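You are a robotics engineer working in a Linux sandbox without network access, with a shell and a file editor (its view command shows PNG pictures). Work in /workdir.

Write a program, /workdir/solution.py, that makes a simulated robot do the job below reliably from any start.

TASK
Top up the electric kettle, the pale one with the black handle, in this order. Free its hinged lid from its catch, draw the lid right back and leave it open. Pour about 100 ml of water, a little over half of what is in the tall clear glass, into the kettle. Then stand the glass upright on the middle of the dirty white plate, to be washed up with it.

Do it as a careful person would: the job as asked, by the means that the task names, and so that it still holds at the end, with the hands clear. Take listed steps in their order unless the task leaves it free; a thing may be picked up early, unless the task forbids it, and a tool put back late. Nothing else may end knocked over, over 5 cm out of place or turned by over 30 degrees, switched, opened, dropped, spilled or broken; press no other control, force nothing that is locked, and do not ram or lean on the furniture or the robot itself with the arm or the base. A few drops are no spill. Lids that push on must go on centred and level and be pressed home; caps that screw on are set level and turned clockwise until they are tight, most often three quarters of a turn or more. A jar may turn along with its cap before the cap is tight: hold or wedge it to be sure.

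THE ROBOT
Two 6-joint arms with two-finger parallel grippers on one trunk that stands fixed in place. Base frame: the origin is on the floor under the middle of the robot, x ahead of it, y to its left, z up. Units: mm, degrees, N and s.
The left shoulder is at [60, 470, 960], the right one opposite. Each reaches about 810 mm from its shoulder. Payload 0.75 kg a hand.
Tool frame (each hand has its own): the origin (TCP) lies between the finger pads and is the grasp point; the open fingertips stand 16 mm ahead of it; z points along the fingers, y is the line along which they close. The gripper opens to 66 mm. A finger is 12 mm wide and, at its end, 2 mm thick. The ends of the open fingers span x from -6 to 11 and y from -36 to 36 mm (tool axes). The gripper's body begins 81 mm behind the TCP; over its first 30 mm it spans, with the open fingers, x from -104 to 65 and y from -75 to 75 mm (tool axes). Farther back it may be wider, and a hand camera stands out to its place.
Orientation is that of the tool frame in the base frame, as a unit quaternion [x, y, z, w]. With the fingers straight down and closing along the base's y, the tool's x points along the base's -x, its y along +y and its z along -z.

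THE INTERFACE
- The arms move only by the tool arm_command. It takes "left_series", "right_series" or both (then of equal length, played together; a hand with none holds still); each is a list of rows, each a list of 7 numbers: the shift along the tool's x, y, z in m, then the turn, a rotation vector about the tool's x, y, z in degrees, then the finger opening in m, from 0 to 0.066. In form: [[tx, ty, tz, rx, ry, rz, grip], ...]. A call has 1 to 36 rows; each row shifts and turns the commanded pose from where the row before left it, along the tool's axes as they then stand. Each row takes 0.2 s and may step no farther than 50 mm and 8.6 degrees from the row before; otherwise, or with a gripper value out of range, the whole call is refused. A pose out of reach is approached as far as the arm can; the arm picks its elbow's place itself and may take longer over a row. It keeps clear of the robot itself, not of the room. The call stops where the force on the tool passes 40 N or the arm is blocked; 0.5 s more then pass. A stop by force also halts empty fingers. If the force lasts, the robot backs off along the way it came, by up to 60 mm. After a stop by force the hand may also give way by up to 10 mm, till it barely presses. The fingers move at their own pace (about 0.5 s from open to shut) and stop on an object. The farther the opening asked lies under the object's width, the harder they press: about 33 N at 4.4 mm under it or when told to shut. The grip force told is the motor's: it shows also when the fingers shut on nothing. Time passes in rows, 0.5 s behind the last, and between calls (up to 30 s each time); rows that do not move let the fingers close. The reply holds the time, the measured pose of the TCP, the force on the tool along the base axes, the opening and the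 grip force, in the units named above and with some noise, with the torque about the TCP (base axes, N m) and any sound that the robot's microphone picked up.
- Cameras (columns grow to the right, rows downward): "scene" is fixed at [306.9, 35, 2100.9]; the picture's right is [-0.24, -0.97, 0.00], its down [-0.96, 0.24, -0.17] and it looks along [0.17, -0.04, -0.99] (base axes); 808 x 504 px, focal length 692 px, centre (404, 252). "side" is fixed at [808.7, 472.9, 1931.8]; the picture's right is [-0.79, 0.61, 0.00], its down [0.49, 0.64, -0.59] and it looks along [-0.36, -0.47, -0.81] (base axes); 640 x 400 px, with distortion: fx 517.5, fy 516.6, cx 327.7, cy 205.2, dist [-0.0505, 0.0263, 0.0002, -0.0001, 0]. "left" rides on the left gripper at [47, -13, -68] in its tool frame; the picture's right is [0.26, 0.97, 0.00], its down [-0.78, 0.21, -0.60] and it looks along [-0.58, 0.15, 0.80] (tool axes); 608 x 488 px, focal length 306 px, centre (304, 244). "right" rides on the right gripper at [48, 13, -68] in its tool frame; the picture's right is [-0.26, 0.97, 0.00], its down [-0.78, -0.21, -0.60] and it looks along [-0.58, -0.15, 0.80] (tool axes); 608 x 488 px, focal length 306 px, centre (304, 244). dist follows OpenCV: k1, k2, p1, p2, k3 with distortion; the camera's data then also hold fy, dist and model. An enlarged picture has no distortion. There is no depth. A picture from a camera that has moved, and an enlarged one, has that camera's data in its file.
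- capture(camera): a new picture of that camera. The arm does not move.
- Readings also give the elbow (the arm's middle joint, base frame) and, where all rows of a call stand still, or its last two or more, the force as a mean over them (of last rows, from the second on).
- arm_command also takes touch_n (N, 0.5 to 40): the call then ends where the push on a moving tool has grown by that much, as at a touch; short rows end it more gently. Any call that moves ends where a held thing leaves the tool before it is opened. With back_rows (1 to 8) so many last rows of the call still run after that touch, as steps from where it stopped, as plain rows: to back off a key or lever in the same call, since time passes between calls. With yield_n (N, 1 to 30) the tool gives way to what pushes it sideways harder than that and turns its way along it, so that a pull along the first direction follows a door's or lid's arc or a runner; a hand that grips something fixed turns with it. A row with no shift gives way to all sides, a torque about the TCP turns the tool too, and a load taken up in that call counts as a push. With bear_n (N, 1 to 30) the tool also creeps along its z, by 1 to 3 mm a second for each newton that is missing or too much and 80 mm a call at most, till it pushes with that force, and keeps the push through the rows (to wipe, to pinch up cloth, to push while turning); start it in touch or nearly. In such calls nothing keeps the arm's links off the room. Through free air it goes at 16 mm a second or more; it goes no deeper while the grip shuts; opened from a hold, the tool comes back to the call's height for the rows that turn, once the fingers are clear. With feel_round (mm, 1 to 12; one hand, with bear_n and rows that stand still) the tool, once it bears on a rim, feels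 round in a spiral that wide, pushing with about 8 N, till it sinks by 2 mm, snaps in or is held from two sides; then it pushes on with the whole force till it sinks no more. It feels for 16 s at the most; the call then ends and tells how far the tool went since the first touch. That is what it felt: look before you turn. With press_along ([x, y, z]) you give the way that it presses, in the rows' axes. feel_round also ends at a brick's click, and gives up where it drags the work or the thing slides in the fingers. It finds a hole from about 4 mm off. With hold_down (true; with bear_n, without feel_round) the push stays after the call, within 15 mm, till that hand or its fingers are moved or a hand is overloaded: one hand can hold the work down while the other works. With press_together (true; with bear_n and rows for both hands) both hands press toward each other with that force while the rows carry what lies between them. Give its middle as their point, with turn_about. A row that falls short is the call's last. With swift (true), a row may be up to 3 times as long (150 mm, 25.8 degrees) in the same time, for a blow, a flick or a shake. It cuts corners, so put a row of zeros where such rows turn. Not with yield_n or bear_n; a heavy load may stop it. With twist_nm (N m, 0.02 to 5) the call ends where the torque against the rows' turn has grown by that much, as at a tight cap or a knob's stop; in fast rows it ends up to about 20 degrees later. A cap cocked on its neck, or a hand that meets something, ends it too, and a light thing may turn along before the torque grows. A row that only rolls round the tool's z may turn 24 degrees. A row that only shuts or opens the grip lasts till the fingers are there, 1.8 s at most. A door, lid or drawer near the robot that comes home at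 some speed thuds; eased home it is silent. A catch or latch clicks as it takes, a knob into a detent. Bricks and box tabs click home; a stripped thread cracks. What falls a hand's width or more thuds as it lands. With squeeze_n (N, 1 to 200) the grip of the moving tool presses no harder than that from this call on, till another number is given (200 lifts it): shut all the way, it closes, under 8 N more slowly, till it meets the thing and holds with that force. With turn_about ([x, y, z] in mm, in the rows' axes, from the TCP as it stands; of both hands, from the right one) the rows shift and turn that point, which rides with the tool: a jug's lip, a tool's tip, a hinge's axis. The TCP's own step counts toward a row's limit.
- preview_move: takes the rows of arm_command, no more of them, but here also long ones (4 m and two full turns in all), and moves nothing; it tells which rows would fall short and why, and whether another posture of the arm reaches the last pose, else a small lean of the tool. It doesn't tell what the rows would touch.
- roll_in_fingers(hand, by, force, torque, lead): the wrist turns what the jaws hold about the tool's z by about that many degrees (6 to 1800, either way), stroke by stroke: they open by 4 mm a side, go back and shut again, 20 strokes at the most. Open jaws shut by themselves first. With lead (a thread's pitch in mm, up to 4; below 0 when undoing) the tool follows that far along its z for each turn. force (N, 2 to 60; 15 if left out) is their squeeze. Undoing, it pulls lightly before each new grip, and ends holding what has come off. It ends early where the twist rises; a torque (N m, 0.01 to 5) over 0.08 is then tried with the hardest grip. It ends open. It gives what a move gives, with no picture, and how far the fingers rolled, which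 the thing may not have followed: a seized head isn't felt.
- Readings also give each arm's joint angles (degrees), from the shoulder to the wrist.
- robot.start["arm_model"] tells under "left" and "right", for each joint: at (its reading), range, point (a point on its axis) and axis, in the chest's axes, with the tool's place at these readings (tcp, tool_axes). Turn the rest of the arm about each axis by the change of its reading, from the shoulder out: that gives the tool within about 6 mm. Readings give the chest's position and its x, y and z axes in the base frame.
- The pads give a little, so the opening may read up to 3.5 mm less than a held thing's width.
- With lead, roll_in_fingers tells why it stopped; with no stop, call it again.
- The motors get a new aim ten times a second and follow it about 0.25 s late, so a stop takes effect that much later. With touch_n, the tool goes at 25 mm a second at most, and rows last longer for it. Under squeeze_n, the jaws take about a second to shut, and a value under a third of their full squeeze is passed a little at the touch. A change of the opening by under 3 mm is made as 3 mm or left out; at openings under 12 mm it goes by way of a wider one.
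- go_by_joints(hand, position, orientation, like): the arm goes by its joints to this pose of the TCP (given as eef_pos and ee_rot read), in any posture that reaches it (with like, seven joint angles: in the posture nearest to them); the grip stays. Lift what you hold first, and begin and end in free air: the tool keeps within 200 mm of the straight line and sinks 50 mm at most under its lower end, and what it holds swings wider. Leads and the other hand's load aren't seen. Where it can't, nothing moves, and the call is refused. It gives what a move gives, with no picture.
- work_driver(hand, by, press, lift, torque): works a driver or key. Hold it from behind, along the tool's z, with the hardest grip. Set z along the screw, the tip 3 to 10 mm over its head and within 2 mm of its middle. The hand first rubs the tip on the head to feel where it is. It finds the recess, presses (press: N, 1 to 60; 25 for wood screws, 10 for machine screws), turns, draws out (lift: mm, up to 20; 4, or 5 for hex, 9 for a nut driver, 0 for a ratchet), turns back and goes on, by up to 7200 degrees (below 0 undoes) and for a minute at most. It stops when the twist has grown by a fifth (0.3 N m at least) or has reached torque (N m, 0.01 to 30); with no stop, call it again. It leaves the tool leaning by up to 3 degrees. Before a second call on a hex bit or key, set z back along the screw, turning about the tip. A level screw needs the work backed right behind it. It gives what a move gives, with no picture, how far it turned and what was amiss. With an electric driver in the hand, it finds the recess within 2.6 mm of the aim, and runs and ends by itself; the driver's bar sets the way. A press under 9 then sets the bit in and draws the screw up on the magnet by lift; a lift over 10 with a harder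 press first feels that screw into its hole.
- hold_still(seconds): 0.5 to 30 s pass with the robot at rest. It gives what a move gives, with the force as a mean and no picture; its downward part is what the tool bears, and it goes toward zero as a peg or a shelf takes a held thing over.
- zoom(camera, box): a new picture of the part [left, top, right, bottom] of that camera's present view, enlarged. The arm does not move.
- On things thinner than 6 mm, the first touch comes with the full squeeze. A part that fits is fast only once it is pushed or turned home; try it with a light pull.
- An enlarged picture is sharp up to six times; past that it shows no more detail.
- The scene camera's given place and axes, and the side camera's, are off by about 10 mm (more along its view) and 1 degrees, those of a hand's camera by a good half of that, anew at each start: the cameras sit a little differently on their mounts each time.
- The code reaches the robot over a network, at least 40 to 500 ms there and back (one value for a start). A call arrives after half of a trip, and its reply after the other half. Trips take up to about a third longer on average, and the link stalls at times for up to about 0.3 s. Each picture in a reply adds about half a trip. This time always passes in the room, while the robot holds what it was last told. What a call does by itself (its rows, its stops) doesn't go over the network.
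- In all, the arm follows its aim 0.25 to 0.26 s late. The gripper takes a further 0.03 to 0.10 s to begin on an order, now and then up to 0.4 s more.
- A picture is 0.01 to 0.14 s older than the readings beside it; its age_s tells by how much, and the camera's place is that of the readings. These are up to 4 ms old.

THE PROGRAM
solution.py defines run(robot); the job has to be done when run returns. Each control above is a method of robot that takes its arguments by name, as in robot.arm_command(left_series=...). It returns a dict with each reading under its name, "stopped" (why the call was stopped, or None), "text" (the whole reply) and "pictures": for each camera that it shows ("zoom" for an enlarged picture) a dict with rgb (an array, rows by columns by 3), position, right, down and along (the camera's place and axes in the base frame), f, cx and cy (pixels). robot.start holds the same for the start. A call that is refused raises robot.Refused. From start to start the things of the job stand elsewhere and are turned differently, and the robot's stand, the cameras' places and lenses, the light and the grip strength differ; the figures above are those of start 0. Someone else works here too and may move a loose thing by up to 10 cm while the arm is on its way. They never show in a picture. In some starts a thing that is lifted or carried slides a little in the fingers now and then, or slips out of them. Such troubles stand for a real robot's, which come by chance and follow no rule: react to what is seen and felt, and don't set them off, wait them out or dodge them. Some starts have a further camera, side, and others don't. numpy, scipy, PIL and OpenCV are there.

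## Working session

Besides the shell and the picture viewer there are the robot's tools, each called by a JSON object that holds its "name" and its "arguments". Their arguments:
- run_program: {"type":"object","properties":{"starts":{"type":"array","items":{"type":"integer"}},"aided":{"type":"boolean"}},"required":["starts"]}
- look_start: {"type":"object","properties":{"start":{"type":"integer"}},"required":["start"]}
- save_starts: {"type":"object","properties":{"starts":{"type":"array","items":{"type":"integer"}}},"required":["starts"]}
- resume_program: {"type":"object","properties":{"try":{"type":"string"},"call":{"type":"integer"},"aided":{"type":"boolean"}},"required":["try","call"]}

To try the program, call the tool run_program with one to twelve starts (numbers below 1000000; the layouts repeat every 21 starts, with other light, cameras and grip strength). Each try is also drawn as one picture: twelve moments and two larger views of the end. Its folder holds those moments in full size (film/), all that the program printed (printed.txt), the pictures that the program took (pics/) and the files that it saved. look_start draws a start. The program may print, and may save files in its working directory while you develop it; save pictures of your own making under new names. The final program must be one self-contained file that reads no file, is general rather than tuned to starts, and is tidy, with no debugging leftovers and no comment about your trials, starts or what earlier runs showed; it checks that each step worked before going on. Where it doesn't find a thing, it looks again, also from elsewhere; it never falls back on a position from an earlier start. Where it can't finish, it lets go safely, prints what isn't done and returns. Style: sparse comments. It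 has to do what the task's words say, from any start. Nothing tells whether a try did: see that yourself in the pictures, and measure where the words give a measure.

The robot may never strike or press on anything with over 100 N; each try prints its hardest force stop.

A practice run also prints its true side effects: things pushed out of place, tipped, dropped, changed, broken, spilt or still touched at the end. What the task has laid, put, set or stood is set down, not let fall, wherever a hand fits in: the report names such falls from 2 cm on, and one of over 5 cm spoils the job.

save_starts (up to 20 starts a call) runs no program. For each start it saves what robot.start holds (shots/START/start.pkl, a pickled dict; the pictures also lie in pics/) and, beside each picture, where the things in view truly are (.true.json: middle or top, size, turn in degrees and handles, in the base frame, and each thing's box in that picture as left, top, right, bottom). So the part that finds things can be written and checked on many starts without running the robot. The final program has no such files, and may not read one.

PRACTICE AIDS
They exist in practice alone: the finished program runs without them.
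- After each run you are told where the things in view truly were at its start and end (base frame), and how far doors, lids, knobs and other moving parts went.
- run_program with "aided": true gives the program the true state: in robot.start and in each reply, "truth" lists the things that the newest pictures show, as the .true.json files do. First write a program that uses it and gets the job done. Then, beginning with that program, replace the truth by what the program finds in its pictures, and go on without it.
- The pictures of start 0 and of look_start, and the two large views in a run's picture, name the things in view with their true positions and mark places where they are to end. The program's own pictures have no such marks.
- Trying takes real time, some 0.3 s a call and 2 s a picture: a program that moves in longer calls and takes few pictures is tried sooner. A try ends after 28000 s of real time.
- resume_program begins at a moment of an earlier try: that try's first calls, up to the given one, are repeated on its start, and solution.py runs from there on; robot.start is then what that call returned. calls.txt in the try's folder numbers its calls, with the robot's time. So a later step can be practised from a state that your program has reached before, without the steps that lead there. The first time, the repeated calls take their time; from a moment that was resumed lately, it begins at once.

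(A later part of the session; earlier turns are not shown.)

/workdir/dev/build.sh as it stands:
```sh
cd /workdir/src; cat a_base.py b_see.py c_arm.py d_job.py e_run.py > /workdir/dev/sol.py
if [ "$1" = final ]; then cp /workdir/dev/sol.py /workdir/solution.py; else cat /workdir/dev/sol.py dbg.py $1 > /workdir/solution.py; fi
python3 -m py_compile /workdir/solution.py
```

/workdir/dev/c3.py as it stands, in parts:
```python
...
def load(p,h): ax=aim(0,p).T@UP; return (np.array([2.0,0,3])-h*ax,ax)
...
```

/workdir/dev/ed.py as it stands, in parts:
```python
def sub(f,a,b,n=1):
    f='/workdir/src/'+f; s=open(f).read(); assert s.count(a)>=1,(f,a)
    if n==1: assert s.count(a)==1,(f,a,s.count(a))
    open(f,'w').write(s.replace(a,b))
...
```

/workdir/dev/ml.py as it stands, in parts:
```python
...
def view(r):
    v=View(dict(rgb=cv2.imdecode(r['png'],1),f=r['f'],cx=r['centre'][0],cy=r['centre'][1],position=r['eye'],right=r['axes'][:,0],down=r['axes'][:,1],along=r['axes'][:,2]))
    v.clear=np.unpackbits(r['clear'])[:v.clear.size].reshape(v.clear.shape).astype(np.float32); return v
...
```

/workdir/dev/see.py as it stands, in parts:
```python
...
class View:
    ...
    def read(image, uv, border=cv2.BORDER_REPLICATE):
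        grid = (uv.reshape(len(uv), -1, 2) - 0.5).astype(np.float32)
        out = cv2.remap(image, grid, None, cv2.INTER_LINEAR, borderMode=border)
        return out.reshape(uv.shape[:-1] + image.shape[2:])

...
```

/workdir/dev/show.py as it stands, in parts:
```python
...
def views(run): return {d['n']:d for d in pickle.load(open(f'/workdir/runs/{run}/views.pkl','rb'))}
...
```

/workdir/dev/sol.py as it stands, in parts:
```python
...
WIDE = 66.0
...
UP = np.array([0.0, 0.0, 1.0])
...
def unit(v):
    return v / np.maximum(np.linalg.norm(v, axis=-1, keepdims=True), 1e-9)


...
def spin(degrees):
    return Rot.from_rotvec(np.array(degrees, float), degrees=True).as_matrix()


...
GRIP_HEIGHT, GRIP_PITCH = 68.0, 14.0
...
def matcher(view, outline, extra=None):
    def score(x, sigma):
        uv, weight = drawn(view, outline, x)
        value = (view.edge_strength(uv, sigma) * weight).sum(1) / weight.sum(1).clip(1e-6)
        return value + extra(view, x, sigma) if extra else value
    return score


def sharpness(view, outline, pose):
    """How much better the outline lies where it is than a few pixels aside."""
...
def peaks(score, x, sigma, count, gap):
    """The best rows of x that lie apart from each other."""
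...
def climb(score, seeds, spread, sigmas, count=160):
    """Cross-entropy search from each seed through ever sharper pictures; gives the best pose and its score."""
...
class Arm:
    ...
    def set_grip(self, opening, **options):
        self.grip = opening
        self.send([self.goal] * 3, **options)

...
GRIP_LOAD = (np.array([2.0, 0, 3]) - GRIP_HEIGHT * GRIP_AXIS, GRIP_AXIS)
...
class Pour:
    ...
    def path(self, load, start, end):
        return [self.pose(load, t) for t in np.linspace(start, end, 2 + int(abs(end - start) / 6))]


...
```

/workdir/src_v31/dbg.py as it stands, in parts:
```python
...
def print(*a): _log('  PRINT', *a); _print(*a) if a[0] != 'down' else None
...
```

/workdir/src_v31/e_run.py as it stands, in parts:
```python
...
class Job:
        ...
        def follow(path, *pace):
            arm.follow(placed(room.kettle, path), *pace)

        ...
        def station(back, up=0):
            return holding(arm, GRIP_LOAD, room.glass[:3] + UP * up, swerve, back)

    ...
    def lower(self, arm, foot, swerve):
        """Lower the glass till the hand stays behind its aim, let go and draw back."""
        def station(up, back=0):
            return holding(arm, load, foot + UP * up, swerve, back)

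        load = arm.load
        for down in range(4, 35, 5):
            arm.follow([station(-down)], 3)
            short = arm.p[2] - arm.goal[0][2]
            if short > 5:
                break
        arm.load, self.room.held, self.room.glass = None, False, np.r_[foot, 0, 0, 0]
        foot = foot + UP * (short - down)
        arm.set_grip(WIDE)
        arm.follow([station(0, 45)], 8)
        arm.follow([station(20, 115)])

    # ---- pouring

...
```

View /workdir/pics/z.png

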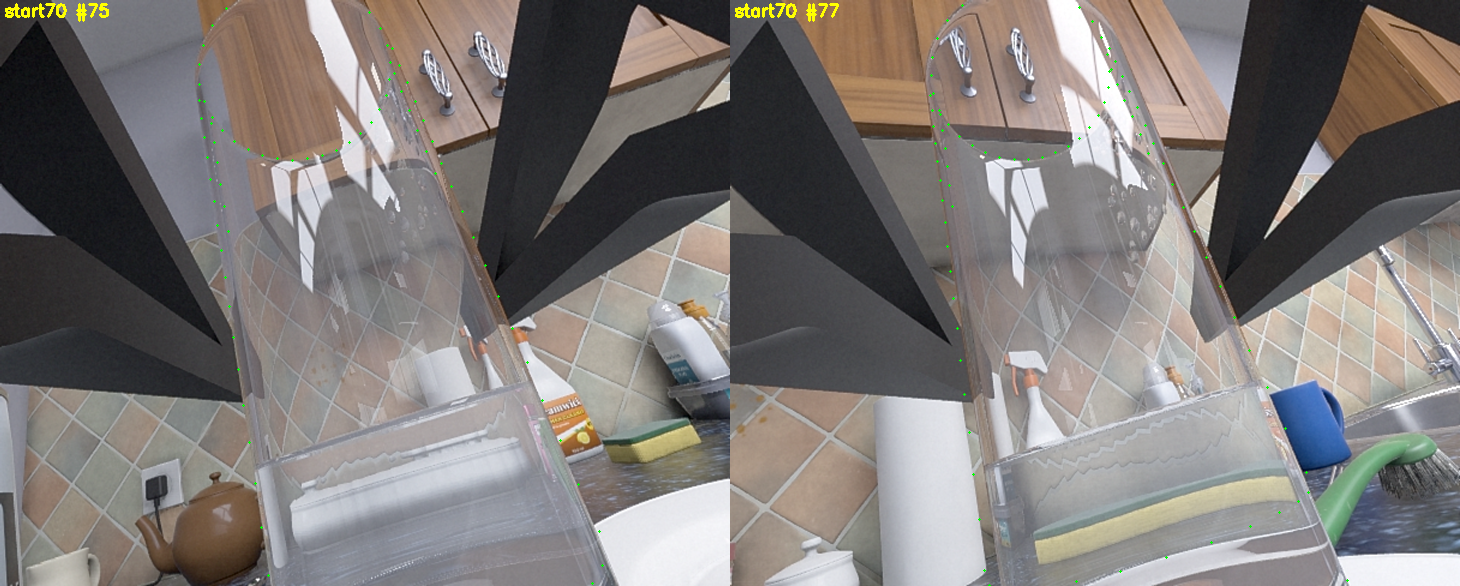

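```bash
cd /workdir; cat > dev/loads.py <<'E'
import sys,re,glob,numpy as np
for d in sorted(sum([glob.glob(f'/workdir/runs/{p}*') for p in sys.argv[1:]],[])):
    try: L=open(d+'/log.txt').read().split('\n')
    except: continue
    out=[]
    for l in L:
        if l.startswith('grasp '): out.append('|'+l.split()[1][0])
        if l.startswith('tip '): out.append('T')
        if '-> see_load' in l:
            v=[float(x) for x in re.findall(r'-?\d+\.?\d*',l)]
            if len(v)>=7:
                a=np.array(v[3:6])/57.3; f=np.array(v[:3])-68*a
                h=-f@a; out.append(f'{h:.0f}/{-v[5]:.0f}')
    print(d.split('/')[-1][4:].replace('start',''),' '.join(out))
E
python3 dev/loads.py 030 031 032
```

```text
1012 |l 72/15 72/15 72/15 65/12 65/12 66/12 65/11 65/11 T 71/15 65/12 65/11 65/11 69/13 64/10 62/10 |r 69/14 69/14 70/14 71/14 71/15
1013 |l 72/15 71/15 71/15 67/13 67/13 T 68/14 68/14 67/13 69/14 71/14 |r 71/14 71/14 71/14 71/14
1014 |l 71/14 71/14 73/14 73/14 T 72/14 72/14 70/14 71/14 |r 68/14 68/14 68/13 70/14
1015 |r 71/14 70/14 68/14 67/13 69/14 67/13 67/13 T 62/12 67/13 67/13 67/13 59/11
1016 |l 71/15 71/15 71/14 74/15 74/15 T 73/15 70/15 71/15 |r 69/14 69/13 72/15 74/15 75/16
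1017 |l 72/14 73/14 73/13 72/13 75/14 75/14 T 75/14 75/14 76/15 75/14 73/13 |r 70/14 70/14 67/12 71/13
1018 |r 71/14 71/14 70/14 71/14 |l 70/13 65/12 71/12 72/12 T 72/15 70/14 65/10 65/10 72/14 69/13 70/13 71/14 |r 67/13 67/13 67/13 66/12 67/13
1019 |l 71/14 72/15 |l 71/15 72/15 71/13 68/13 76/14 73/12 72/12 75/14 75/16 72/12 72/12 76/15 75/16 78/17 75/16 82/19 81/19 |l 66/13 122/13 |l 67/13 122/12 |l 70/14 70/14 66/12 68/13 66/12 66/12 66/12 T 71/14 70/16 72/17 72/16 71/16 72/17 |r 69/14 69/14 71/14 71/14
1020 |l 68/13 68/13 68/12 69/13 70/14 71/15 T 71/14 70/14 70/13 70/14 70/14 |r 72/14 72/14 73/14 73/14
1021 |l 71/14 71/13 73/13 72/15 72/14 74/14 72/14 72/14 T 76/16 73/15 73/15 74/15 79/15 79/15 80/16 |r 74/13 74/14 72/14 75/15
1022 |r 73/15 103/13 |r 71/14 71/15 73/16 |l 73/14 72/13 73/12 65/12 71/11 74/12 74/12 74/12 75/16 75/16 76/15 74/13 76/16 76/16 T 77/16 74/21 74/20 74/20 84/25 83/24 88/25 88/26 87/25 |r 73/14 73/14 73/14 72/14
1023 |r 72/14 71/14 72/14 72/14 72/14 72/14 T 72/14 72/14 75/14 72/15 72/16
1024 |r 72/14 72/14 71/14 72/14 |l 72/10 71/12 77/14 78/15 T 81/20 81/22 T 82/24 79/22 79/23 75/21 85/24 85/24 86/25 |r |r |r 69/13 70/13 68/13 68/13 68/13
1025 |r 71/14 71/15 70/14 |l 76/13 123/13 |l 72/12 73/12 72/13 73/13 72/13 74/13 74/13 T 76/15 76/15 77/16 79/17 78/17 78/16 |r 70/14 71/14 70/13 70/14
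1026 |r 71/14 72/14 70/14 70/13 71/14 T 72/15 73/14 67/13 70/14 69/14
1027 |r 71/14 72/14 71/14 68/13 68/13 T 67/13 68/13 67/13 72/14 68/13
1028 |r 70/14 69/13 69/13 71/14 70/13 70/13 T 71/14 71/14 69/13 70/13 60/10
1029 |r 73/14 73/15 72/14 |l 71/15 70/15 68/13 70/15 68/13 67/13 67/13 T 70/14 71/15 71/15 60/10 67/12 70/14 |r 71/14 71/14 70/14 70/14
1030 |r 72/14 72/14 72/14 |l 71/13 72/13 |l 72/14 71/13 |l 71/13 127/13 |l 70/13 71/14 70/14 68/12 67/12 66/12 66/12 T 71/14 67/12 70/14 67/11 67/11 70/14 |r 71/14 71/14 72/14 72/15
1031 |l 72/14 72/15 73/15 70/14 70/14 69/13 69/13 68/13 68/13 T 74/14 69/14 67/13 68/12 69/15 70/14 64/11 62/11 |r 70/14 70/14 68/13 70/14
1032 |l 69/14 69/14 61/10 60/11 62/7 65/9 62/10 60/9 57/6 T 68/14 70/13 68/13 72/14 |r 73/14 74/14 74/15 74/15
1033 |l 71/15 72/16 71/15 72/14 72/14 T 73/15 73/14 74/15 |r 70/14 71/14 71/14 71/15 68/14
1034 |l 71/14 71/14 71/14 71/14 71/14 T 71/14 71/14 74/15 71/14 72/14 |r 71/14 71/14 71/14 72/15
1035 |l 70/13 70/14 70/13 70/13 T 72/15 74/17 74/16 74/16 |r 72/15 71/15 70/14 69/14
63 |r |r 72/14 73/14 71/14 |l 73/13 73/13 72/14 73/14 78/16 79/17 79/17 T 80/17 76/17 72/14 72/14 75/15 79/16 |r 74/13 126/13 |r 70/14 70/14 72/13 72/15
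70 |r |r 69/14 69/14 69/14 69/14 68/13 68/13 68/14 T 69/14 68/13 70/14 69/14 59/9
72 |l |l 66/12 67/12 67/12 71/14 71/15 71/15 T 72/15 68/14 73/14 73/14 71/14 |r 68/13 69/13 75/16 75/16
```

```bash
cd /workdir; cat dev/show.py; ls dev; ls runs | cut -c1-3 | uniq -c | tail -16; sed -n 1,110p src/b_see.py
```

```text
import sys,pickle,numpy as np,cv2
sys.path.insert(0,'/workdir/dev')
import sol
from viz import grid,gam
def views(run): return {d['n']:d for d in pickle.load(open(f'/workdir/runs/{run}/views.pkl','rb'))}
def view(d):
    rgb=cv2.imdecode(d['png'],1);A=d['axes']
    v=sol.View(dict(rgb=rgb,f=d['f'],cx=d['centre'][0],cy=d['centre'][1],position=d['eye'],right=A[:,0],down=A[:,1],along=A[:,2]))
    v.clear=np.unpackbits(d['clear'])[:v.clear.size].reshape(v.clear.shape).astype(np.float32);return v
def overlay(v,name,pose,s=1,label=''):
    im=cv2.resize(gam(v.rgb,.75),None,fx=s,fy=s,interpolation=cv2.INTER_CUBIC)
    if name!='look':
        uv,w=sol.drawn(v,getattr(sol,name),np.array(pose)[None])
        for st,ww in zip(uv[0],w[0]):
            if ww>0:
                for u in st[::3]:
                    if np.abs(u).max()<1e4: cv2.circle(im,(int(u[0]*s),int(u[1]*s)),1,(0,255,0),-1)
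    if v.axes[2,1]>0: im=im[::-1,::-1].copy()
    cv2.putText(im,label,(4,16),0,.55,(255,255,0),2);return im
if __name__=='__main__':
    ims=[];s=1;cols=3
    for a in sys.argv[1:]:
        if a.startswith('s='): s=float(a[2:])
        elif a.startswith('c='): cols=int(a[2:])
        elif 'start' in a: V=views(a);run=a
        else: d=V[int(a)];ims.append(overlay(view(d),d['name'],d['pose'],s,f"{run[4:]} #{a}"))
    grid(ims,cols)
build.sh
c1.py
c2.py
c3.py
cal.pkl
calsim.py
data.py
e1.py
e2.py
e3.py
e4.py
ed.py
fing.py
fixdata.pkl
fixdata.py
fixfit.py
g1.py
h0.py
h1.py
h2.py
h3.py
held.pkl
j1.py
j2.py
k1.py
k2.py
k3.py
kdata.py
kin.py
kviews.pkl
kx.pkl
lat.py
lat2.py
lg.sh
lifts.py
loads.py
m0.txt
m1.py
m1.txt
m2.py
m3.py
mc1.py
mc2.py
mc3.py
mc4.py
ml.py
ml2.py
mont.py
mv.py
o1.txt
o2.txt
off.py
p1.py
rec.py
rec2.py
rec3.py
rectg.py
see.py
show.py
sol.py
t1.py
t10.py
t2.py
t3.py
t4.py
t5.py
t6.py
t7.py
t8.py
t9.py
viz.py
vp.py
x25.py
x_joint.py
x_lid.py
x_moved.py
x_short.py
x_stall.py
      4 017
      3 018
      8 019
      5 020
      3 021
      6 022
      1 023
      1 024
      8 025
      1 026
      1 027
     12 028
     12 029
     12 030
     12 031
      3 032
# ---------------------------------------------------------------- matching outlines in pictures

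K = 6   # points to a stroke of an outline


class View:
    """A picture with the place and axes of its camera."""

    def __init__(self, picture):
        self.rgb = np.asarray(picture['rgb'])[..., :3]
        self.f = picture['f']
        self.centre = np.array([picture['cx'], picture['cy']])
        self.eye = np.array(picture['position'], float)
        self.axes = np.array([picture[k] for k in ('right', 'down', 'along')], float).T
        self.clear = np.ones(self.rgb.shape[:2], np.float32)
        self.blurs = {}

    def pixels(self, d):
        return d[..., :2] / np.maximum(d[..., 2:], 5) * self.f + self.centre

    def project(self, points):
        return self.pixels((points - self.eye) @ self.axes)

    def on_counter(self, pose, height):
        """A pose slid to the counter along the line of sight to a height in the thing."""
        sight = pose[:3] + height * UP - self.eye
        return np.r_[pose[:3] + sight * (COUNTER - pose[2]) / sight[2], pose[3:]]

    def hide(self, points):
        cv2.fillConvexPoly(self.clear, cv2.convexHull(self.project(points).astype(np.int32)), 0)

    def blurred(self, sigma):
        if sigma not in self.blurs:
            self.blurs[sigma] = np.log(cv2.GaussianBlur(self.rgb.astype(np.float32), (0, 0), sigma) + 15)
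        return self.blurs[sigma]

    def plain(self):
        rough = cv2.GaussianBlur(np.abs((self.blurred(1) - self.blurred(3)).mean(-1)), (0, 0), 2)
        return 1 / (1 + (rough / 0.025) ** 2)

    def grain(self):
        """The direction of edges however faint, as vectors at twice the angle of their normals."""
        gx, gy = (cv2.Sobel(self.blurred(0.8), cv2.CV_32F, *order, scale=1 / 8) for order in ((1, 0), (0, 1)))
        parts = cv2.GaussianBlur(np.stack([gx * gx - gy * gy, 2 * gx * gy, gx * gx + gy * gy], -1).mean(2), (0, 0), 1)
        return parts[..., :2] / (parts[..., 2:] + 4e-6)

    def scales(self, pose, mm):
        """Blurs from that many mm at the thing down to a pixel."""
        first = max(1.5, mm * self.f / np.linalg.norm(pose[:3] + 100 * UP - self.eye))
        return [round(s, 1) for s in np.geomspace(first, 1, 2 + int(np.log2(first)))]

    def across(self, uv, sigma):
        """Mean log colours left of, on and right of each stroke."""
        t = unit(uv[..., -1:, :] - uv[..., :1, :])
        n = np.stack([-t[..., 1], t[..., 0]], -1) * (1.3 * sigma + 0.3)
        return [np.einsum('mgkc->mgc', sample(self.blurred(sigma), uv + s * n)) / K for s in (-1, 0, 1)]

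    def edge_strength(self, uv, sigma):
        """How well each stroke lies on a step or a thin line, from 0 to 1; hidden ones count as plain."""
        a, b, c = self.across(uv, sigma)
        e = np.sqrt(np.einsum('mgc->mg', (a - c) ** 2 + 0.6 * (a + c - 2 * b) ** 2) / 3)
        shown = sample(self.clear, uv[:, :, K // 2], cv2.BORDER_CONSTANT)
        return shown * e / (e + 0.15) + 0.3 * (1 - shown)

    def shade(self, x, points, sigma):
        return sample(self.blurred(sigma), self.project(x[:, None, :3] + points)).mean(1)


def sample(image, uv, border=cv2.BORDER_REPLICATE):
    grid = (uv.reshape(len(uv), -1, 2) - 0.5).astype(np.float32)
    return cv2.remap(image, grid, None, cv2.INTER_LINEAR, borderMode=border).reshape(uv.shape[:-1] + image.shape[2:])


def steps(a, b, strokes):
    return a + (b - a) * (np.arange(strokes * K).reshape(strokes, K) + 0.5) / (strokes * K)


def ring(r, z, strokes, half=np.pi):
    t = steps(-half, half, strokes)
    return xyz(r * np.cos(t), r * np.sin(t), z)


def flanks(eye, radius, low, high, strokes):
    """The two side edges of an upright cone, seen from each eye."""
    cos = radius(eye[:, 2]) / np.hypot(eye[:, 0], eye[:, 1]).clip(1e-6)
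    t = np.arctan2(eye[:, 1], eye[:, 0])[:, None] + np.arccos(cos.clip(-1, 1))[:, None] * [-1, 1]
    t, z = t[:, :, None, None], steps(low, high, strokes)
    sides = xyz(radius(z) * np.cos(t), radius(z) * np.sin(t), z)
    return sides.reshape(len(eye), -1, K, 3), (np.abs(cos) < 1)[:, None]


def facing(eye, strokes, rise=0.115):
    mid = strokes[..., K // 2, :]
    return ((unit(mid * [1, 1, 0]) + rise * UP) * (eye[:, None] - mid)).sum(-1) > 0


def gather(eye, *parts):
    strokes = [np.broadcast_to(s, (len(eye),) + s.shape[-3:]) for s, _ in parts]
    weights = [np.broadcast_to(w, s.shape[:2]) for s, (_, w) in zip(strokes, parts)]
    return np.concatenate(strokes, 1), np.concatenate(weights, 1).astype(float)


def glass_outline(eye, x):
    floor, foot = ring(29.7, 14.2, 16), ring(28.8, 1, 12)
    return gather(eye, flanks(eye, glass_radius, 15, 148, 9), (ring(30.7, 149.2, 16), 1),
                  (floor, 1.5 * facing(eye, floor)), (foot, 0.4 * facing(eye, foot)))
```

```bash
cd /workdir; cat > dev/h4.py <<'E'
import sys,glob,pickle,itertools,numpy as np
sys.path.insert(0,'/workdir/dev'); import sol,show
from sol import *
from multiprocessing import Pool
def fit(view, near, grip, between, W):
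    score, axis = matcher(view, held_outline, rim_grain), spin(near[3:]) @ UP
    between = unit(between - axis * (between @ axis))
    frame = np.array([axis, between, np.cross(axis, between)])
    def poses(x):
        turn = x[:, 3:] @ frame[1:]
        return np.c_[grip + np.einsum('mij,mj->mi', spin(turn), near[:3] - grip + x[:, :3] @ frame), near[3:] + turn]
    def likely(x, sigma):
        risen = (GRIP_HEIGHT + 1 + (near[:3] - grip) @ axis + x[:, 0]).clip(0)
        return score(poses(x), sigma) - 0.003 * np.log1p((x / [4, 1, 4, 1.5, 1]) ** 2) @ [2, 1, 1, 1, 1] - (x[:, 0] < -61) - W * risen ** 2
    grid = np.array(list(itertools.product(np.arange(-60, 12, 1.5), [0], range(-9, 10, 3), range(-12, 13, 4), [0])))
    seeds = [np.zeros(5)] + peaks(likely, grid, 2, 6, 5)
    return poses(climb(likely, seeds, [1.5, 0.7, 2, 2, 0.7], (2, 1.3, 1))[0][None])[0]
def one(a):
    run,W=a
    V=show.views(run); L=open(f'/workdir/runs/{run}/log.txt').read().split('\n')
    out=[];errs=[];load=GRIP_LOAD
    for l in L:
        if l.startswith('grasp '): load=GRIP_LOAD; out.append('|'+l.split()[1][0])
        if l.startswith('tip '): out.append('T')
        if ' held_outline ' in l:
            n=int(l.split()[0][1:]); d=V[n]; k=V[n-1]; v=show.view(d); p,R=k['p'],k['R']
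            axis=R@load[1]; lean=unit(np.cross(UP,axis))*np.degrees(np.arccos(axis[2].clip(-1,1)))
            pose=fit(v,np.r_[p+R@load[0],lean],p,R[:,1],W)
            if sharpness(v,held_outline,pose)>0.08: load=R.T@(pose[:3]-p),R.T@spin(pose[3:])@UP
            out.append(f'{-load[0]@load[1]:.0f}/{-57.3*load[1][2]:.0f}')
            t=d['T'].get('tall glass')
            if t and 'T' in d and d['T']: errs.append(np.r_[R.T@(pose[:3]+spin(pose[3:])@UP*75-np.array(t['centre']))])
    return run,W,' '.join(out),errs
if __name__=='__main__':
    Ws=[float(w) for w in sys.argv[1].split(',')]
    runs=[d.split('/')[-1] for p in sys.argv[2:] for d in sorted(glob.glob(f'/workdir/runs/{p}*'))]
    np.set_printoptions(suppress=True,precision=1)
    with Pool(2) as P:
        for run,W,s,e in P.imap(one,[(r,W) for r in runs for W in Ws]):
            print(run[9:],W,s, np.sqrt(np.mean(np.square(e),0)) if e else '',flush=True)
E
sh dev/build.sh; time OMP_NUM_THREADS=1 python3 dev/h4.py 0,0.0005,0.002 032 030_start1012 030_start1015 031_start1028 031_start1032 031_start1029
```

```text
63 0.0 |r |r 72/14 73/14 71/14 |l 73/13 73/13 72/14 73/14 78/17 78/17 79/17 T 80/17 72/14 72/15 72/15 75/15 80/16 |r 74/13 126/13 |r 70/14 70/14 72/13 72/15 [5.3 2.7 4.9]
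63 0.0005 |r |r 72/14 73/14 71/14 |l 73/13 73/13 72/14 73/14 78/17 78/17 79/17 T 80/17 72/14 72/15 72/15 75/15 80/16 |r 74/13 126/13 |r 70/14 70/14 72/13 72/15 [5.3 2.7 4.9]
63 0.002 |r |r 72/14 73/14 71/14 |l 73/13 73/13 73/14 73/14 78/17 78/17 79/17 T 80/17 72/14 72/15 72/15 75/15 78/16 |r 74/13 126/13 |r 70/14 70/14 72/13 72/15 [5.3 2.7 5. ]
70 0.0 |r |r 69/14 69/14 69/14 69/14 68/13 68/13 68/14 T 69/14 68/13 70/14 69/14 60/9 [3.2 1.  0.6]
70 0.0005 |r |r 69/14 69/14 69/14 69/14 68/13 68/13 68/14 T 69/14 68/13 70/14 69/14 69/13 [1.2 0.9 0.7]
70 0.002 |r |r 69/14 69/14 69/14 68/13 69/14 68/13 68/14 T 69/14 68/13 70/14 69/14 69/13 [1.2 0.9 0.7]
72 0.0 |l |l 64/12 64/11 67/12 71/14 71/15 71/15 T 72/15 68/14 73/14 73/14 71/14 |r 68/13 69/13 75/15 75/15 [5.2 1.7 1.6]
72 0.0005 |l |l 69/14 68/13 68/12 70/14 71/15 71/15 T 72/15 68/14 73/14 73/14 71/13 |r 68/13 69/13 75/16 75/15 [4.4 1.8 1.7]
72 0.002 |l |l 68/13 68/13 68/12 70/14 71/15 71/15 T 72/15 68/14 73/14 73/14 71/13 |r 68/13 70/14 75/16 75/15 [4.3 1.7 1.7]
1012 0.0 |l 72/15 72/15 72/15 65/12 65/11 66/12 65/11 65/11 T 71/15 65/12 65/11 65/11 69/13 61/8 61/9 |r 69/14 69/14 70/14 71/15 71/15 
1012 0.0005 |l 72/15 72/15 72/15 71/15 67/13 68/13 71/14 70/14 T 69/14 70/14 68/12 65/11 69/13 66/11 71/14 |r 69/14 69/14 70/14 71/15 71/15 
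1012 0.002 |l 72/15 72/15 72/15 70/14 71/14 68/13 71/14 70/14 T 69/14 70/14 70/14 68/13 69/13 70/13 71/14 |r 69/14 69/14 70/14 71/14 71/15 
1015 0.0 |r 71/15 69/14 66/13 67/13 69/14 67/13 67/13 T 62/12 67/13 67/13 67/13 59/11 
1015 0.0005 |r 69/14 69/14 68/14 68/13 68/14 67/13 67/13 T 71/15 70/14 67/13 67/13 67/13 
1015 0.002 |r 69/14 69/14 68/14 68/14 68/14 69/14 68/14 T 71/15 69/14 69/14 70/14 67/13 
1028 0.0 |r 71/14 71/14 67/12 71/14 70/13 70/13 T 71/14 71/14 69/13 70/13 60/10 
1028 0.0005 |r 71/14 69/13 67/12 71/14 70/13 70/13 T 71/14 71/14 68/13 70/13 68/13 
1028 0.002 |r 71/14 69/13 69/13 71/14 70/13 70/13 T 71/14 71/14 69/13 70/13 71/14 
1032 0.0 |l 69/14 69/14 61/10 60/11 62/7 65/9 63/10 60/9 57/6 T 68/14 70/13 68/13 72/14 |r 73/14 73/14 74/15 74/15 
1032 0.0005 |l 69/14 69/14 69/13 68/13 68/13 71/15 67/13 70/14 69/14 T 69/14 70/13 68/13 72/13 |r 73/14 73/14 74/15 74/15 
1032 0.002 |l 69/14 69/14 69/13 68/14 68/13 71/15 68/13 70/14 69/14 T 69/14 70/13 68/13 72/13 |r 73/14 73/14 74/15 74/15 
1029 0.0 |r 73/14 73/15 72/14 |l 72/15 71/15 68/13 67/14 68/13 67/13 67/13 T 70/14 71/15 71/15 60/11 67/12 69/13 |r 70/14 71/14 70/14 70/14 
1029 0.0005 |r 73/14 73/15 72/14 |l 72/15 71/15 68/13 70/15 68/13 67/13 67/13 T 70/14 71/15 71/15 67/15 68/15 67/15 |r 70/14 71/14 70/14 70/14 
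1029 0.002 |r 73/14 73/15 72/14 |l 72/15 70/15 68/13 70/15 68/13 69/14 69/14 T 70/14 71/15 71/15 71/15 69/14 70/14 |r 70/14 71/14 70/14 70/14 
real	6m18.884s
user	11m52.358s
sys	0m8.138s
```

```bash
cd /workdir; python3 - <<'E'
import sys; sys.path.insert(0,'/workdir/dev'); from ed import *
sub('b_see.py', """        return score(poses(x), sigma) - 0.003 * np.log1p((x / [4, 1, 4, 1.5, 1]) ** 2) @ [2, 1, 1, 1, 1] - (x[:, 0] < -61)
""", """        change = np.log1p((x / [4, 1, 4, 1.5, 1]) ** 2) @ [2, 1, 1, 1, 1]
        risen = (GRIP_HEIGHT + 1 + (near[:3] - grip) @ axis + x[:, 0]).clip(0)  # it can only slide down
        return score(poses(x), sigma) - 0.003 * change - 0.002 * risen ** 2 - (x[:, 0] < -61)
""")
sub('e_run.py', """        arm.load, self.room.held, self.room.glass = None, False, np.r_[foot, 0, 0, 0]
        foot = foot + UP * (short - down)
        arm.set_grip(WIDE)
        arm.follow([station(0, 45)], 8)
        arm.follow([station(20, 115)])
""", """        arm.load, self.room.held, self.room.glass = None, False, np.r_[foot, 0, 0, 0]
        foot = foot + UP * (short - down)
        arm.follow([station(-2)], 3)
        arm.set_grip(WIDE)
        arm.follow([station(5, 8), station(13, 45)], 8)
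        arm.follow([station(25, 115)])
""")
E
cat dev/ed.py; sh dev/build.sh; awk 'length>120{print FILENAME": "FNR": "length}' src/[a-e]_*.py
```

```text
def sub(f,a,b,n=1):
    f='/workdir/src/'+f; s=open(f).read(); assert s.count(a)>=1,(f,a)
    if n==1: assert s.count(a)==1,(f,a,s.count(a))
    open(f,'w').write(s.replace(a,b))
def between(f,a,b,new):
    f='/workdir/src/'+f; s=open(f).read(); assert s.count(a)==1,(f,a,s.count(a)); i=s.index(a); j=s.index(b,i+1) if b else len(s)
    open(f,'w').write(s[:i]+new+s[j:])
src/b_see.py: 174: 121
src/b_see.py: 182: 122
src/c_arm.py: 244: 121
src/c_arm.py: 306: 135
src/c_arm.py: 408: 123
src/c_arm.py: 430: 121
src/c_arm.py: 434: 122
src/d_job.py: 78: 129
src/d_job.py: 113: 130
src/d_job.py: 177: 123
src/e_run.py: 210: 125
```

```bash
cd /workdir; sed -n 110,445p src/b_see.py
```

```text
def held_outline(eye, x):
    """From close by, the inner wall shows too above the water."""
    return gather(eye, glass_outline(eye, x), flanks(eye, lambda z: glass_radius(z) - GLASS_WALL, 95, 140, 3))


def plate_outline(eye, x):
    return gather(eye, (ring(134, 24, 36), 1))


def body_outline(eye, x):
    base = ring(78.2, 18, 10)
    return gather(eye, flanks(eye, kettle_radius, 25, 165, 3), (base, facing(eye, base)), (ring(58, 194, 10), 1))


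def spouted(strokes):
    grow = 1 + 0.336 * (1 - np.abs(np.arctan2(strokes[..., 1], -strokes[..., 0])) / 0.59).clip(0) ** 1.8
    return strokes * xyz(grow, grow, 1)


def past_body(eye, strokes):
    mid = strokes[..., K // 2, :]
    p = mid[:, :, None] + unit(eye[:, None] - mid)[:, :, None] * np.array([[10], [30], [60], [100], [150]])
    return ~((np.hypot(p[..., 0], p[..., 1]) < kettle_radius(p[..., 2]) - 2) & (p[..., 2] < RIM - 1)).any(-1)


def kettle_outline(eye, x):
    lid, shut = x[:, 6], x[:, 6:7] < 8
    lid_eye = swing(eye[:, None], -lid)[:, 0]
    base, band, rim = ring(78.2, 18, 20), spouted(ring(58.3, 192.4, 24)), spouted(ring(58.4, RIM, 24))
    edge, front = ring(58, 199.6, 14, 2.39), xyz(-42.5, steps(-35, 35, 4), 198.5)
    to_eye = unit(lid_eye - KNOB)
    wide = unit(np.cross(UP, to_eye))
    tall = np.cross(to_eye, wide) * np.sqrt(4.2 ** 2 + (11.2 ** 2 - 4.2 ** 2) * to_eye[:, 2:] ** 2)
    t = steps(0, 2 * np.pi, 8)[..., None]
    knob = KNOB + 11.2 * wide[:, None, None] * np.cos(t) + tall[:, None, None] * np.sin(t)
    run = np.diff(HANDLE, axis=0)
    bar = HANDLE[:-1, None] + run[:, None] * steps(0, 1, 1)[..., None]
    out = 11 * unit(np.cross(run, eye[:, None] - HANDLE[1:]))[:, :, None]
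    bar = np.concatenate([bar + out, bar - out], 1)
    return gather(
        eye, flanks(eye, kettle_radius, 25, 165, 6), (base, facing(eye, base)), (band, facing(eye, band)),
        (rim, np.where(rim[:, K // 2, 0] < -44, 1, 0.6 * ~shut) * ~facing(eye, rim, -0.3)),
        (swing(edge[None], lid), ~shut | ~facing(lid_eye, edge, -0.3)), (swing(front[None], lid), 1),
        (swing(knob, lid), 0.7 * (lid_eye[:, 2:] > 190)), (bar, past_body(eye, bar)))


def body_shade(view, x, sigma):
    d = view.eye - x[:, :3]
    t, z = np.arctan2(d[:, 1:2], d[:, :1]) + np.tile([-0.9, -0.3, 0.3, 0.9], 2), np.repeat([70, 140], 4)
    return view.shade(x, xyz(kettle_radius(z) * np.cos(t), kettle_radius(z) * np.sin(t), z), sigma)


def kettle_colours(view, x, sigma):
    """A pale body under a dark top."""
    dark = view.shade(x, ring(35, 198, 2).reshape(-1, 3), sigma)
    return 0.3 * (body_shade(view, x, sigma).min(1) - dark.max(1)).clip(-0.5, 0.7)


def dark_parts(view, x, sigma):
    """Lid and handle are dark and plain, unlike the speckled counter."""
    R = spin(x[:, 3:6])
    bar = np.broadcast_to((HANDLE[1:6] + HANDLE[2:7]) / 2, (len(x), 5, 3))
    shown = past_body(np.einsum('mji,mj->mi', R, view.eye - x[:, :3]), np.repeat(bar[:, :, None], K, 2))
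    uv = view.project(x[:, None, :3] + np.concatenate([swing(ring(30, 203, 1), x[:, 6]), bar], 1) @ R.transpose(0, 2, 1))
    darker = body_shade(view, x, sigma).mean(1)[:, None] - sample(view.blurred(sigma), uv).mean(-1)
    fit = (2 * darker - 0.8).clip(0, 1) * (0.3 + 0.7 * sample(view.plain, uv)) - 0.4
    return 0.15 * (fit * sample(view.clear, uv, cv2.BORDER_CONSTANT) * np.c_[np.ones((len(x), K)), shown]).mean(1)


def plate_colours(view, x, sigma):
    """A white dish with a stain, on the dark counter."""
    white, around, stain = (view.shade(x, ring(r, z, 4).reshape(-1, 3), sigma) for r, z in ((105, 18), (160, 0), (20, 6)))
    return 0.3 * (white.min(1) - around.max(1)).clip(-0.5, 0.7) + 0.2 * (white.min(1) - stain[:, 2]).clip(0, 0.3)


def far_rim(eye, x):
    return gather(eye, (ring(30.7, 149.2, 24, 1.9) @ rz(bearing(-eye[0])).T, 1))


def rim_grain(view, x, sigma):
    """The glass's rim is faint among bright highlights, but the picture's grain runs along it."""
    uv, _ = drawn(view, far_rim, x)
    u, v = np.moveaxis(unit(uv[..., -1:, :] - uv[..., :1, :]), -1, 0)
    along = (sample(view.grain, uv, cv2.BORDER_CONSTANT) * np.stack([v * v - u * u, -2 * u * v], -1)).sum(-1)
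    return 0.18 * (along.clip(0) ** 6).mean((1, 2))


def drawn(view, outline, x):
    """Pixels and weights of an outline's strokes for each pose in x."""
    R = spin(x[:, 3:6])
    eye = np.einsum('mji,mj->mi', R, view.eye - x[:, :3])
    strokes, weight = outline(eye, x)
    d = (strokes.reshape(len(x), -1, 3) - eye[:, None]) @ (R.transpose(0, 2, 1) @ view.axes)
    return view.pixels(d).reshape(strokes.shape[:3] + (2,)), weight


def matcher(view, outline, extra=None):
    def score(x, sigma):
        uv, weight = drawn(view, outline, x)
        value = (view.edge_strength(uv, sigma) * weight).sum(1) / weight.sum(1).clip(1e-6)
        return value + extra(view, x, sigma) if extra else value
    return score


def sharpness(view, outline, pose):
    """How much better the outline lies where it is than a few pixels aside."""
    uv, weight = drawn(view, outline, pose[None])
    t = np.linspace(0, 2 * np.pi, 12, endpoint=False)
    aside = view.edge_strength(uv + 9 * np.stack([np.cos(t), np.sin(t)], 1)[:, None, None], 1).mean(0)
    shown = weight[0] * sample(view.clear, uv[:, :, K // 2], cv2.BORDER_CONSTANT)[0]
    return float(((view.edge_strength(uv, 1)[0] - aside) * shown).sum() / max(shown.sum(), 0.4 * weight.sum(), 1))


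def peaks(score, x, sigma, count, gap):
    """The best rows of x that lie apart from each other."""
    value = np.concatenate([score(x[i:i + 800], sigma) for i in range(0, len(x), 800)])
    out = []
    while len(out) < count and np.isfinite(value.max()):
        out.append(x[value.argmax()])
        value[np.linalg.norm(x - out[-1], axis=1) < gap] = -np.inf
    return out


def climb(score, seeds, spread, sigmas, count=160):
    """Cross-entropy search from each seed through ever sharper pictures; gives the best pose and its score."""
    free = np.flatnonzero(spread)
    spread = np.array(spread, float)[free]
    share = np.log(count // 10 + 0.5) - np.log(np.arange(count // 10) + 1)
    share /= share.sum()
    fits = []
    for seed in seeds:
        x, cov = np.array(seed, float), np.eye(len(free))
        for sigma in np.repeat(sigmas, 4):
            d = RNG.standard_normal((count, len(free))) @ np.linalg.cholesky(cov).T
            tries = np.tile(x, (count, 1))
            tries[:, free] += d * spread
            value = score(tries, sigma) - 0.002 * (((tries - seed)[:, free] / spread) ** 2).sum(1)
            best = np.argsort(-value)[:len(share)]
            x = share @ tries[best]
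            cov = 0.3 * cov + 0.7 * (d[best].T * share) @ d[best] + 1e-7 * np.eye(len(free))
        fits.append((x, float(score(x[None], sigmas[-1])[0])))
    return max(fits, key=lambda fit: fit[1])


def spots(centre, reach, step):
    t = np.arange(-reach, reach + 0.1, step)
    dx, dy = (a.ravel() for a in np.meshgrid(t, t))
    x = np.tile(np.array(centre, float), (len(dx), 1))
    x[:, :2] += np.stack([dx, dy], 1)
    return x[np.hypot(dx, dy) <= reach + 0.1]


def find_plate(view, near, reach, rise):
    score, sigmas = matcher(view, plate_outline, plate_colours), view.scales(near, 7)
    return climb(score, peaks(score, spots(near, reach, 9), sigmas[0], 3, 40), [6, 6, rise, 0, 0, 0], sigmas, 80)


def find_body(view, near, reach):
    score, sigmas = matcher(view, body_outline, kettle_colours), view.scales(near, 4.5)
    return climb(score, peaks(score, spots(near, reach, 7), sigmas[0], 4, 40), [5, 5, 4, 0, 0, 0, 0], sigmas, 80)


def fit_kettle(view, near, rise):
    score = matcher(view, kettle_outline)
    return climb(score, [near] * 3, [4, 4, rise, 0, 0, 3, 4 * (near[6] > 0)], view.scales(near, 2.5))[0]


def find_kettle(view, body, rise):
    """The kettle's pose from the rough place of its body, whichever way it is turned, open or shut."""
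    score, sigmas = matcher(view, kettle_outline, dark_parts), view.scales(body, 2.5)
    fits = []
    for lid in (0, LID_OPEN):
        grid = body + list(itertools.product((-3, 0, 3), (-3, 0, 3), (-4, 0, 4), [0], [0], range(0, 360, 6), [lid]))
        fits += [climb(score, [seed], [3, 3, rise, 0, 0, 4, 4 * (lid > 0)], sigmas, 120)
                 for seed in peaks(score, grid, sigmas[0], 7, 18)]
    return fit_kettle(view, max(fits, key=lambda fit: fit[1])[0], rise)


def alike(a, b):
    """Whether two poses of the kettle agree."""
    return apart(a, b) < 20 and abs((a[5] - b[5] + 180) % 360 - 180) < 12 and abs(a[6] - b[6]) < 20


def likeness(then, now, points):
    """Correlation of the fine detail in two pictures of a fixed camera, within the outline of points."""
    inside = cv2.fillConvexPoly(np.zeros_like(now.clear), cv2.convexHull(now.project(points).astype(np.int32)), 1) > 0
    a, b = ((view.blurred(1) - view.blurred(3)).mean(-1)[inside] for view in (then, now))
    return float(np.corrcoef(a, b)[0, 1])


def find_glass(view, near, reach, free):
    score, sigmas = matcher(view, glass_outline), view.scales(near, 2)
    x = spots(near, reach, 3)
    x = x[free(x[:, :3])]
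    if not len(x):
        return near
    return climb(score, peaks(score, x, sigmas[0], 8, 10), [2.5, 2.5, 3.5, 0, 0, 0], sigmas, 100)[0]


def fit_held_glass(view, near, grip, between):
    """The pose of the glass in the fingers, from where it last sat; between is the line along which they close."""
    score, axis = matcher(view, held_outline, rim_grain), spin(near[3:]) @ UP
    between = unit(between - axis * (between @ axis))
    frame = np.array([axis, between, np.cross(axis, between)])

    def poses(x):
        turn = x[:, 3:] @ frame[1:]
        return np.c_[grip + np.einsum('mij,mj->mi', spin(turn), near[:3] - grip + x[:, :3] @ frame), near[3:] + turn]

    def likely(x, sigma):
        change = np.log1p((x / [4, 1, 4, 1.5, 1]) ** 2) @ [2, 1, 1, 1, 1]
        risen = (GRIP_HEIGHT + 1 + (near[:3] - grip) @ axis + x[:, 0]).clip(0)  # it can only slide down
        return score(poses(x), sigma) - 0.003 * change - 0.002 * risen ** 2 - (x[:, 0] < -61)

    grid = np.array(list(itertools.product(np.arange(-60, 12, 1.5), [0], range(-9, 10, 3), range(-12, 13, 4), [0])))
    seeds = [np.zeros(5)] + peaks(likely, grid, 2, 6, 5)
    return poses(climb(likely, seeds, [1.5, 0.7, 2, 2, 0.7], (2, 1.3, 1))[0][None])[0]


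LEVELS = np.arange(22, 118, 0.25)


def level_outline(eye, x):
    near, far = ring(29.3, 0, 36), ring(28.3, 0, 36)
    return gather(eye, (near, facing(eye, near, 0)), (far, ~facing(eye, far, 0) & (eye[:, 2:] > 0)))


def level_scores(view, glass):
    """For each height in an upright glass, how well the water's edge fits there."""
    x = np.pad(glass[:3] + LEVELS[:, None] * spin(glass[3:])[:, 2], ((0, 0), (0, 3)))
    return ndi.gaussian_filter1d(matcher(view, level_outline)(x, 1), 2)


# ---------------------------------------------------------------- where a hand camera truly is

def nominal_mount(side):
    along = unit(np.array([-0.576, 0.154 * side, 0.803]))
    right = unit(np.cross(along, UP))
    return np.array([47.2, -12.7 * side, -67.8]), np.stack([right, np.cross(along, right), along], 1)


def finger_points(points, opening):
    """Points given from one finger's pad, on both fingers in the tool frame."""
    return [(np.array(points, float) + [0, opening / 2, 0]) * [1, s, 1] for s in (1, -1)]


def finger_edges(opening):
    out = []
    for ends, strokes in (([(-1.6, 0, 16), (-21.3, 5.4, -40)], 8), ([(8.55, 0, 16), (-1.6, 0, 16)], 2),
                          ([(14.6, 14.9, -14), (8.55, 2, 16)], 6)):
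        for (a, b), way in zip(finger_points(ends, opening), (1, -1)):
            out.append(a + (b - a) * steps(0.05, 0.95, strokes)[:, ::way, None])
    return np.concatenate(out)


def fit_mount(views, side):
    """Place and axes of a hand's camera in the tool frame, from the dark fingers' outlines, and the score."""
    eye, axes = nominal_mount(side)

    def score(x, sigma):
        total = 0
        for view, opening in views:
            d = finger_edges(opening).reshape(-1, 3) - (eye + x[:, :3] @ axes.T)[:, None]
            uv = view.pixels(d @ (spin(x[:, 3:]) @ axes)).reshape(len(x), -1, K, 2)
            inside, _, outside = view.across(uv, sigma)
            step = (np.exp(outside) - np.exp(inside)).mean(-1)
            total = total + (step / (np.abs(step) + 50)).mean(1)
        return total / len(views)

    t = np.arange(-12, 12.1, 1.5)
    grid = np.pad(np.stack(np.meshgrid(t, t, 2 * t), -1).reshape(-1, 3), ((0, 0), (0, 3)))
    x, value = climb(score, peaks(score, grid, 4, 5, 5), [1.5, 1.5, 3, 0.35, 0.35, 0.35], (3, 1.8, 1, 0.7))
    return (eye + axes @ x[:3], spin(x[3:]) @ axes), value


def thin_lines(view):
    """Pixels on thin bright lines, with the lines' directions."""
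    g = np.log(view.rgb[..., 2].astype(np.float32) + 12)
    gx, gy, xx, xy, yy = (ndi.gaussian_filter(g, 1.3, order=o) for o in ((0, 1), (1, 0), (0, 2), (1, 1), (2, 0)))
    half, angle = np.hypot((xx - yy) / 2, xy), 0.5 * np.arctan2(-2 * xy, yy - xx)
    bend, nx, ny = (xx + yy) / 2 - half, np.cos(angle), np.sin(angle)
    t = -(gx * nx + gy * ny) / np.minimum(bend, -1e-9)
    on = (bend < -0.008) & (np.abs(bend + 2 * half) < -0.45 * bend) & (np.abs(t * nx) < 0.5) & (np.abs(t * ny) < 0.5)
    on &= (ndi.minimum_filter(g, 9) > np.log(47)) & (view.clear > 0)
    v, u = np.nonzero(on)
    return np.stack([u + (t * nx)[on], v + (t * ny)[on]], 1) + 0.5, np.stack([-ny[on], nx[on]], 1)


def fit_tiles(view):
    """From the wall's diagonal 100 mm tiles: the turn that sets the camera's axes right, and the wall's x."""
    diagonals = np.array([[0, 1, 1], [0, 1, -1]]) / np.sqrt(2)
    uv, run = thin_lines(view)
    ray = unit(np.c_[(uv - view.centre) / view.f, np.ones(len(uv))] @ view.axes.T)
    plane = unit(np.cross(ray, run @ view.axes[:, :2].T))
    miss = np.abs(plane @ diagonals.T) / np.sqrt(1.0001 - (ray @ diagonals.T) ** 2)
    keep = (miss.min(1) < 0.25) & (ray[:, 0] > 0.4) & (ray[:, 2] > -0.45)
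    ray, family = ray[keep], miss.argmin(1)[keep]
    if len(ray) < 300:
        return None
    across = diagonals[1 - family]

    # The right turn makes both families of joints periodic on the wall.
    t = np.arange(-9, 9.1, 1.5)
    turns = np.stack(np.meshgrid(t, t, t), -1).reshape(-1, 3)
    turns = spin(turns[np.linalg.norm(turns, axis=1) < 10.6])
    few = slice(None, None, max(1, len(ray) // 1200))
    r = ray[few] @ turns.transpose(0, 2, 1)
    bins = np.round((r * across[few]).sum(2) / r[..., 0] * 128).astype(int) % 1024
    bins += 1024 * family[few] + 2048 * np.arange(len(turns))[:, None]
    rates = np.fft.rfftfreq(1024, 1 / 128)
    band = (rates > 3.2) & (rates < 12.5)
    waves = np.fft.rfft(np.bincount(bins.ravel(), minlength=2048 * len(turns)).reshape(-1, 2, 1024))[..., band]
    power = np.sqrt(np.abs(waves)).sum(1) / rates[band] ** 0.05
    i, j = np.unravel_index(power.argmax(), power.shape)
    E, rate, phase = turns[i], rates[band][j], -np.angle(waves[i, :, j]) / (2 * np.pi)

    for k in range(24):
        r = ray @ E.T
        w = (r * across).sum(1) / r[:, 0]
        slope = (across - w[:, None] * [1, 0, 0]) / r[:, :1]
        px = view.f / rate / np.linalg.norm(slope, axis=1)
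        off = ((w * rate - phase[family] + 0.5) % 1 - 0.5) * px
        J = np.c_[np.cross(r, slope) * rate, w, family - 1, -family] * px[:, None]
        weight = (1 - (off / max(1.4, 8 * 0.8 ** k)) ** 2).clip(0) ** 2
        H = J.T @ (J * weight[:, None]) + 1e-6 * np.eye(6)
        d = -np.linalg.solve(H, J.T @ (weight * off))
        E, rate, phase = spin(np.degrees(d[:3])) @ E, rate + d[3], phase + d[4:]
    hits = np.bincount(family[np.abs(off) < 1], minlength=2)
    doubt = np.degrees(np.sqrt(np.diag(np.linalg.inv(H))[:3].max()))
    if hits.min() < 120 or hits.sum() < 0.2 * len(ray) or doubt > 0.3 or not 3 < rate < 13:
        return None
    return E, view.eye[0] + 100 * rate
```

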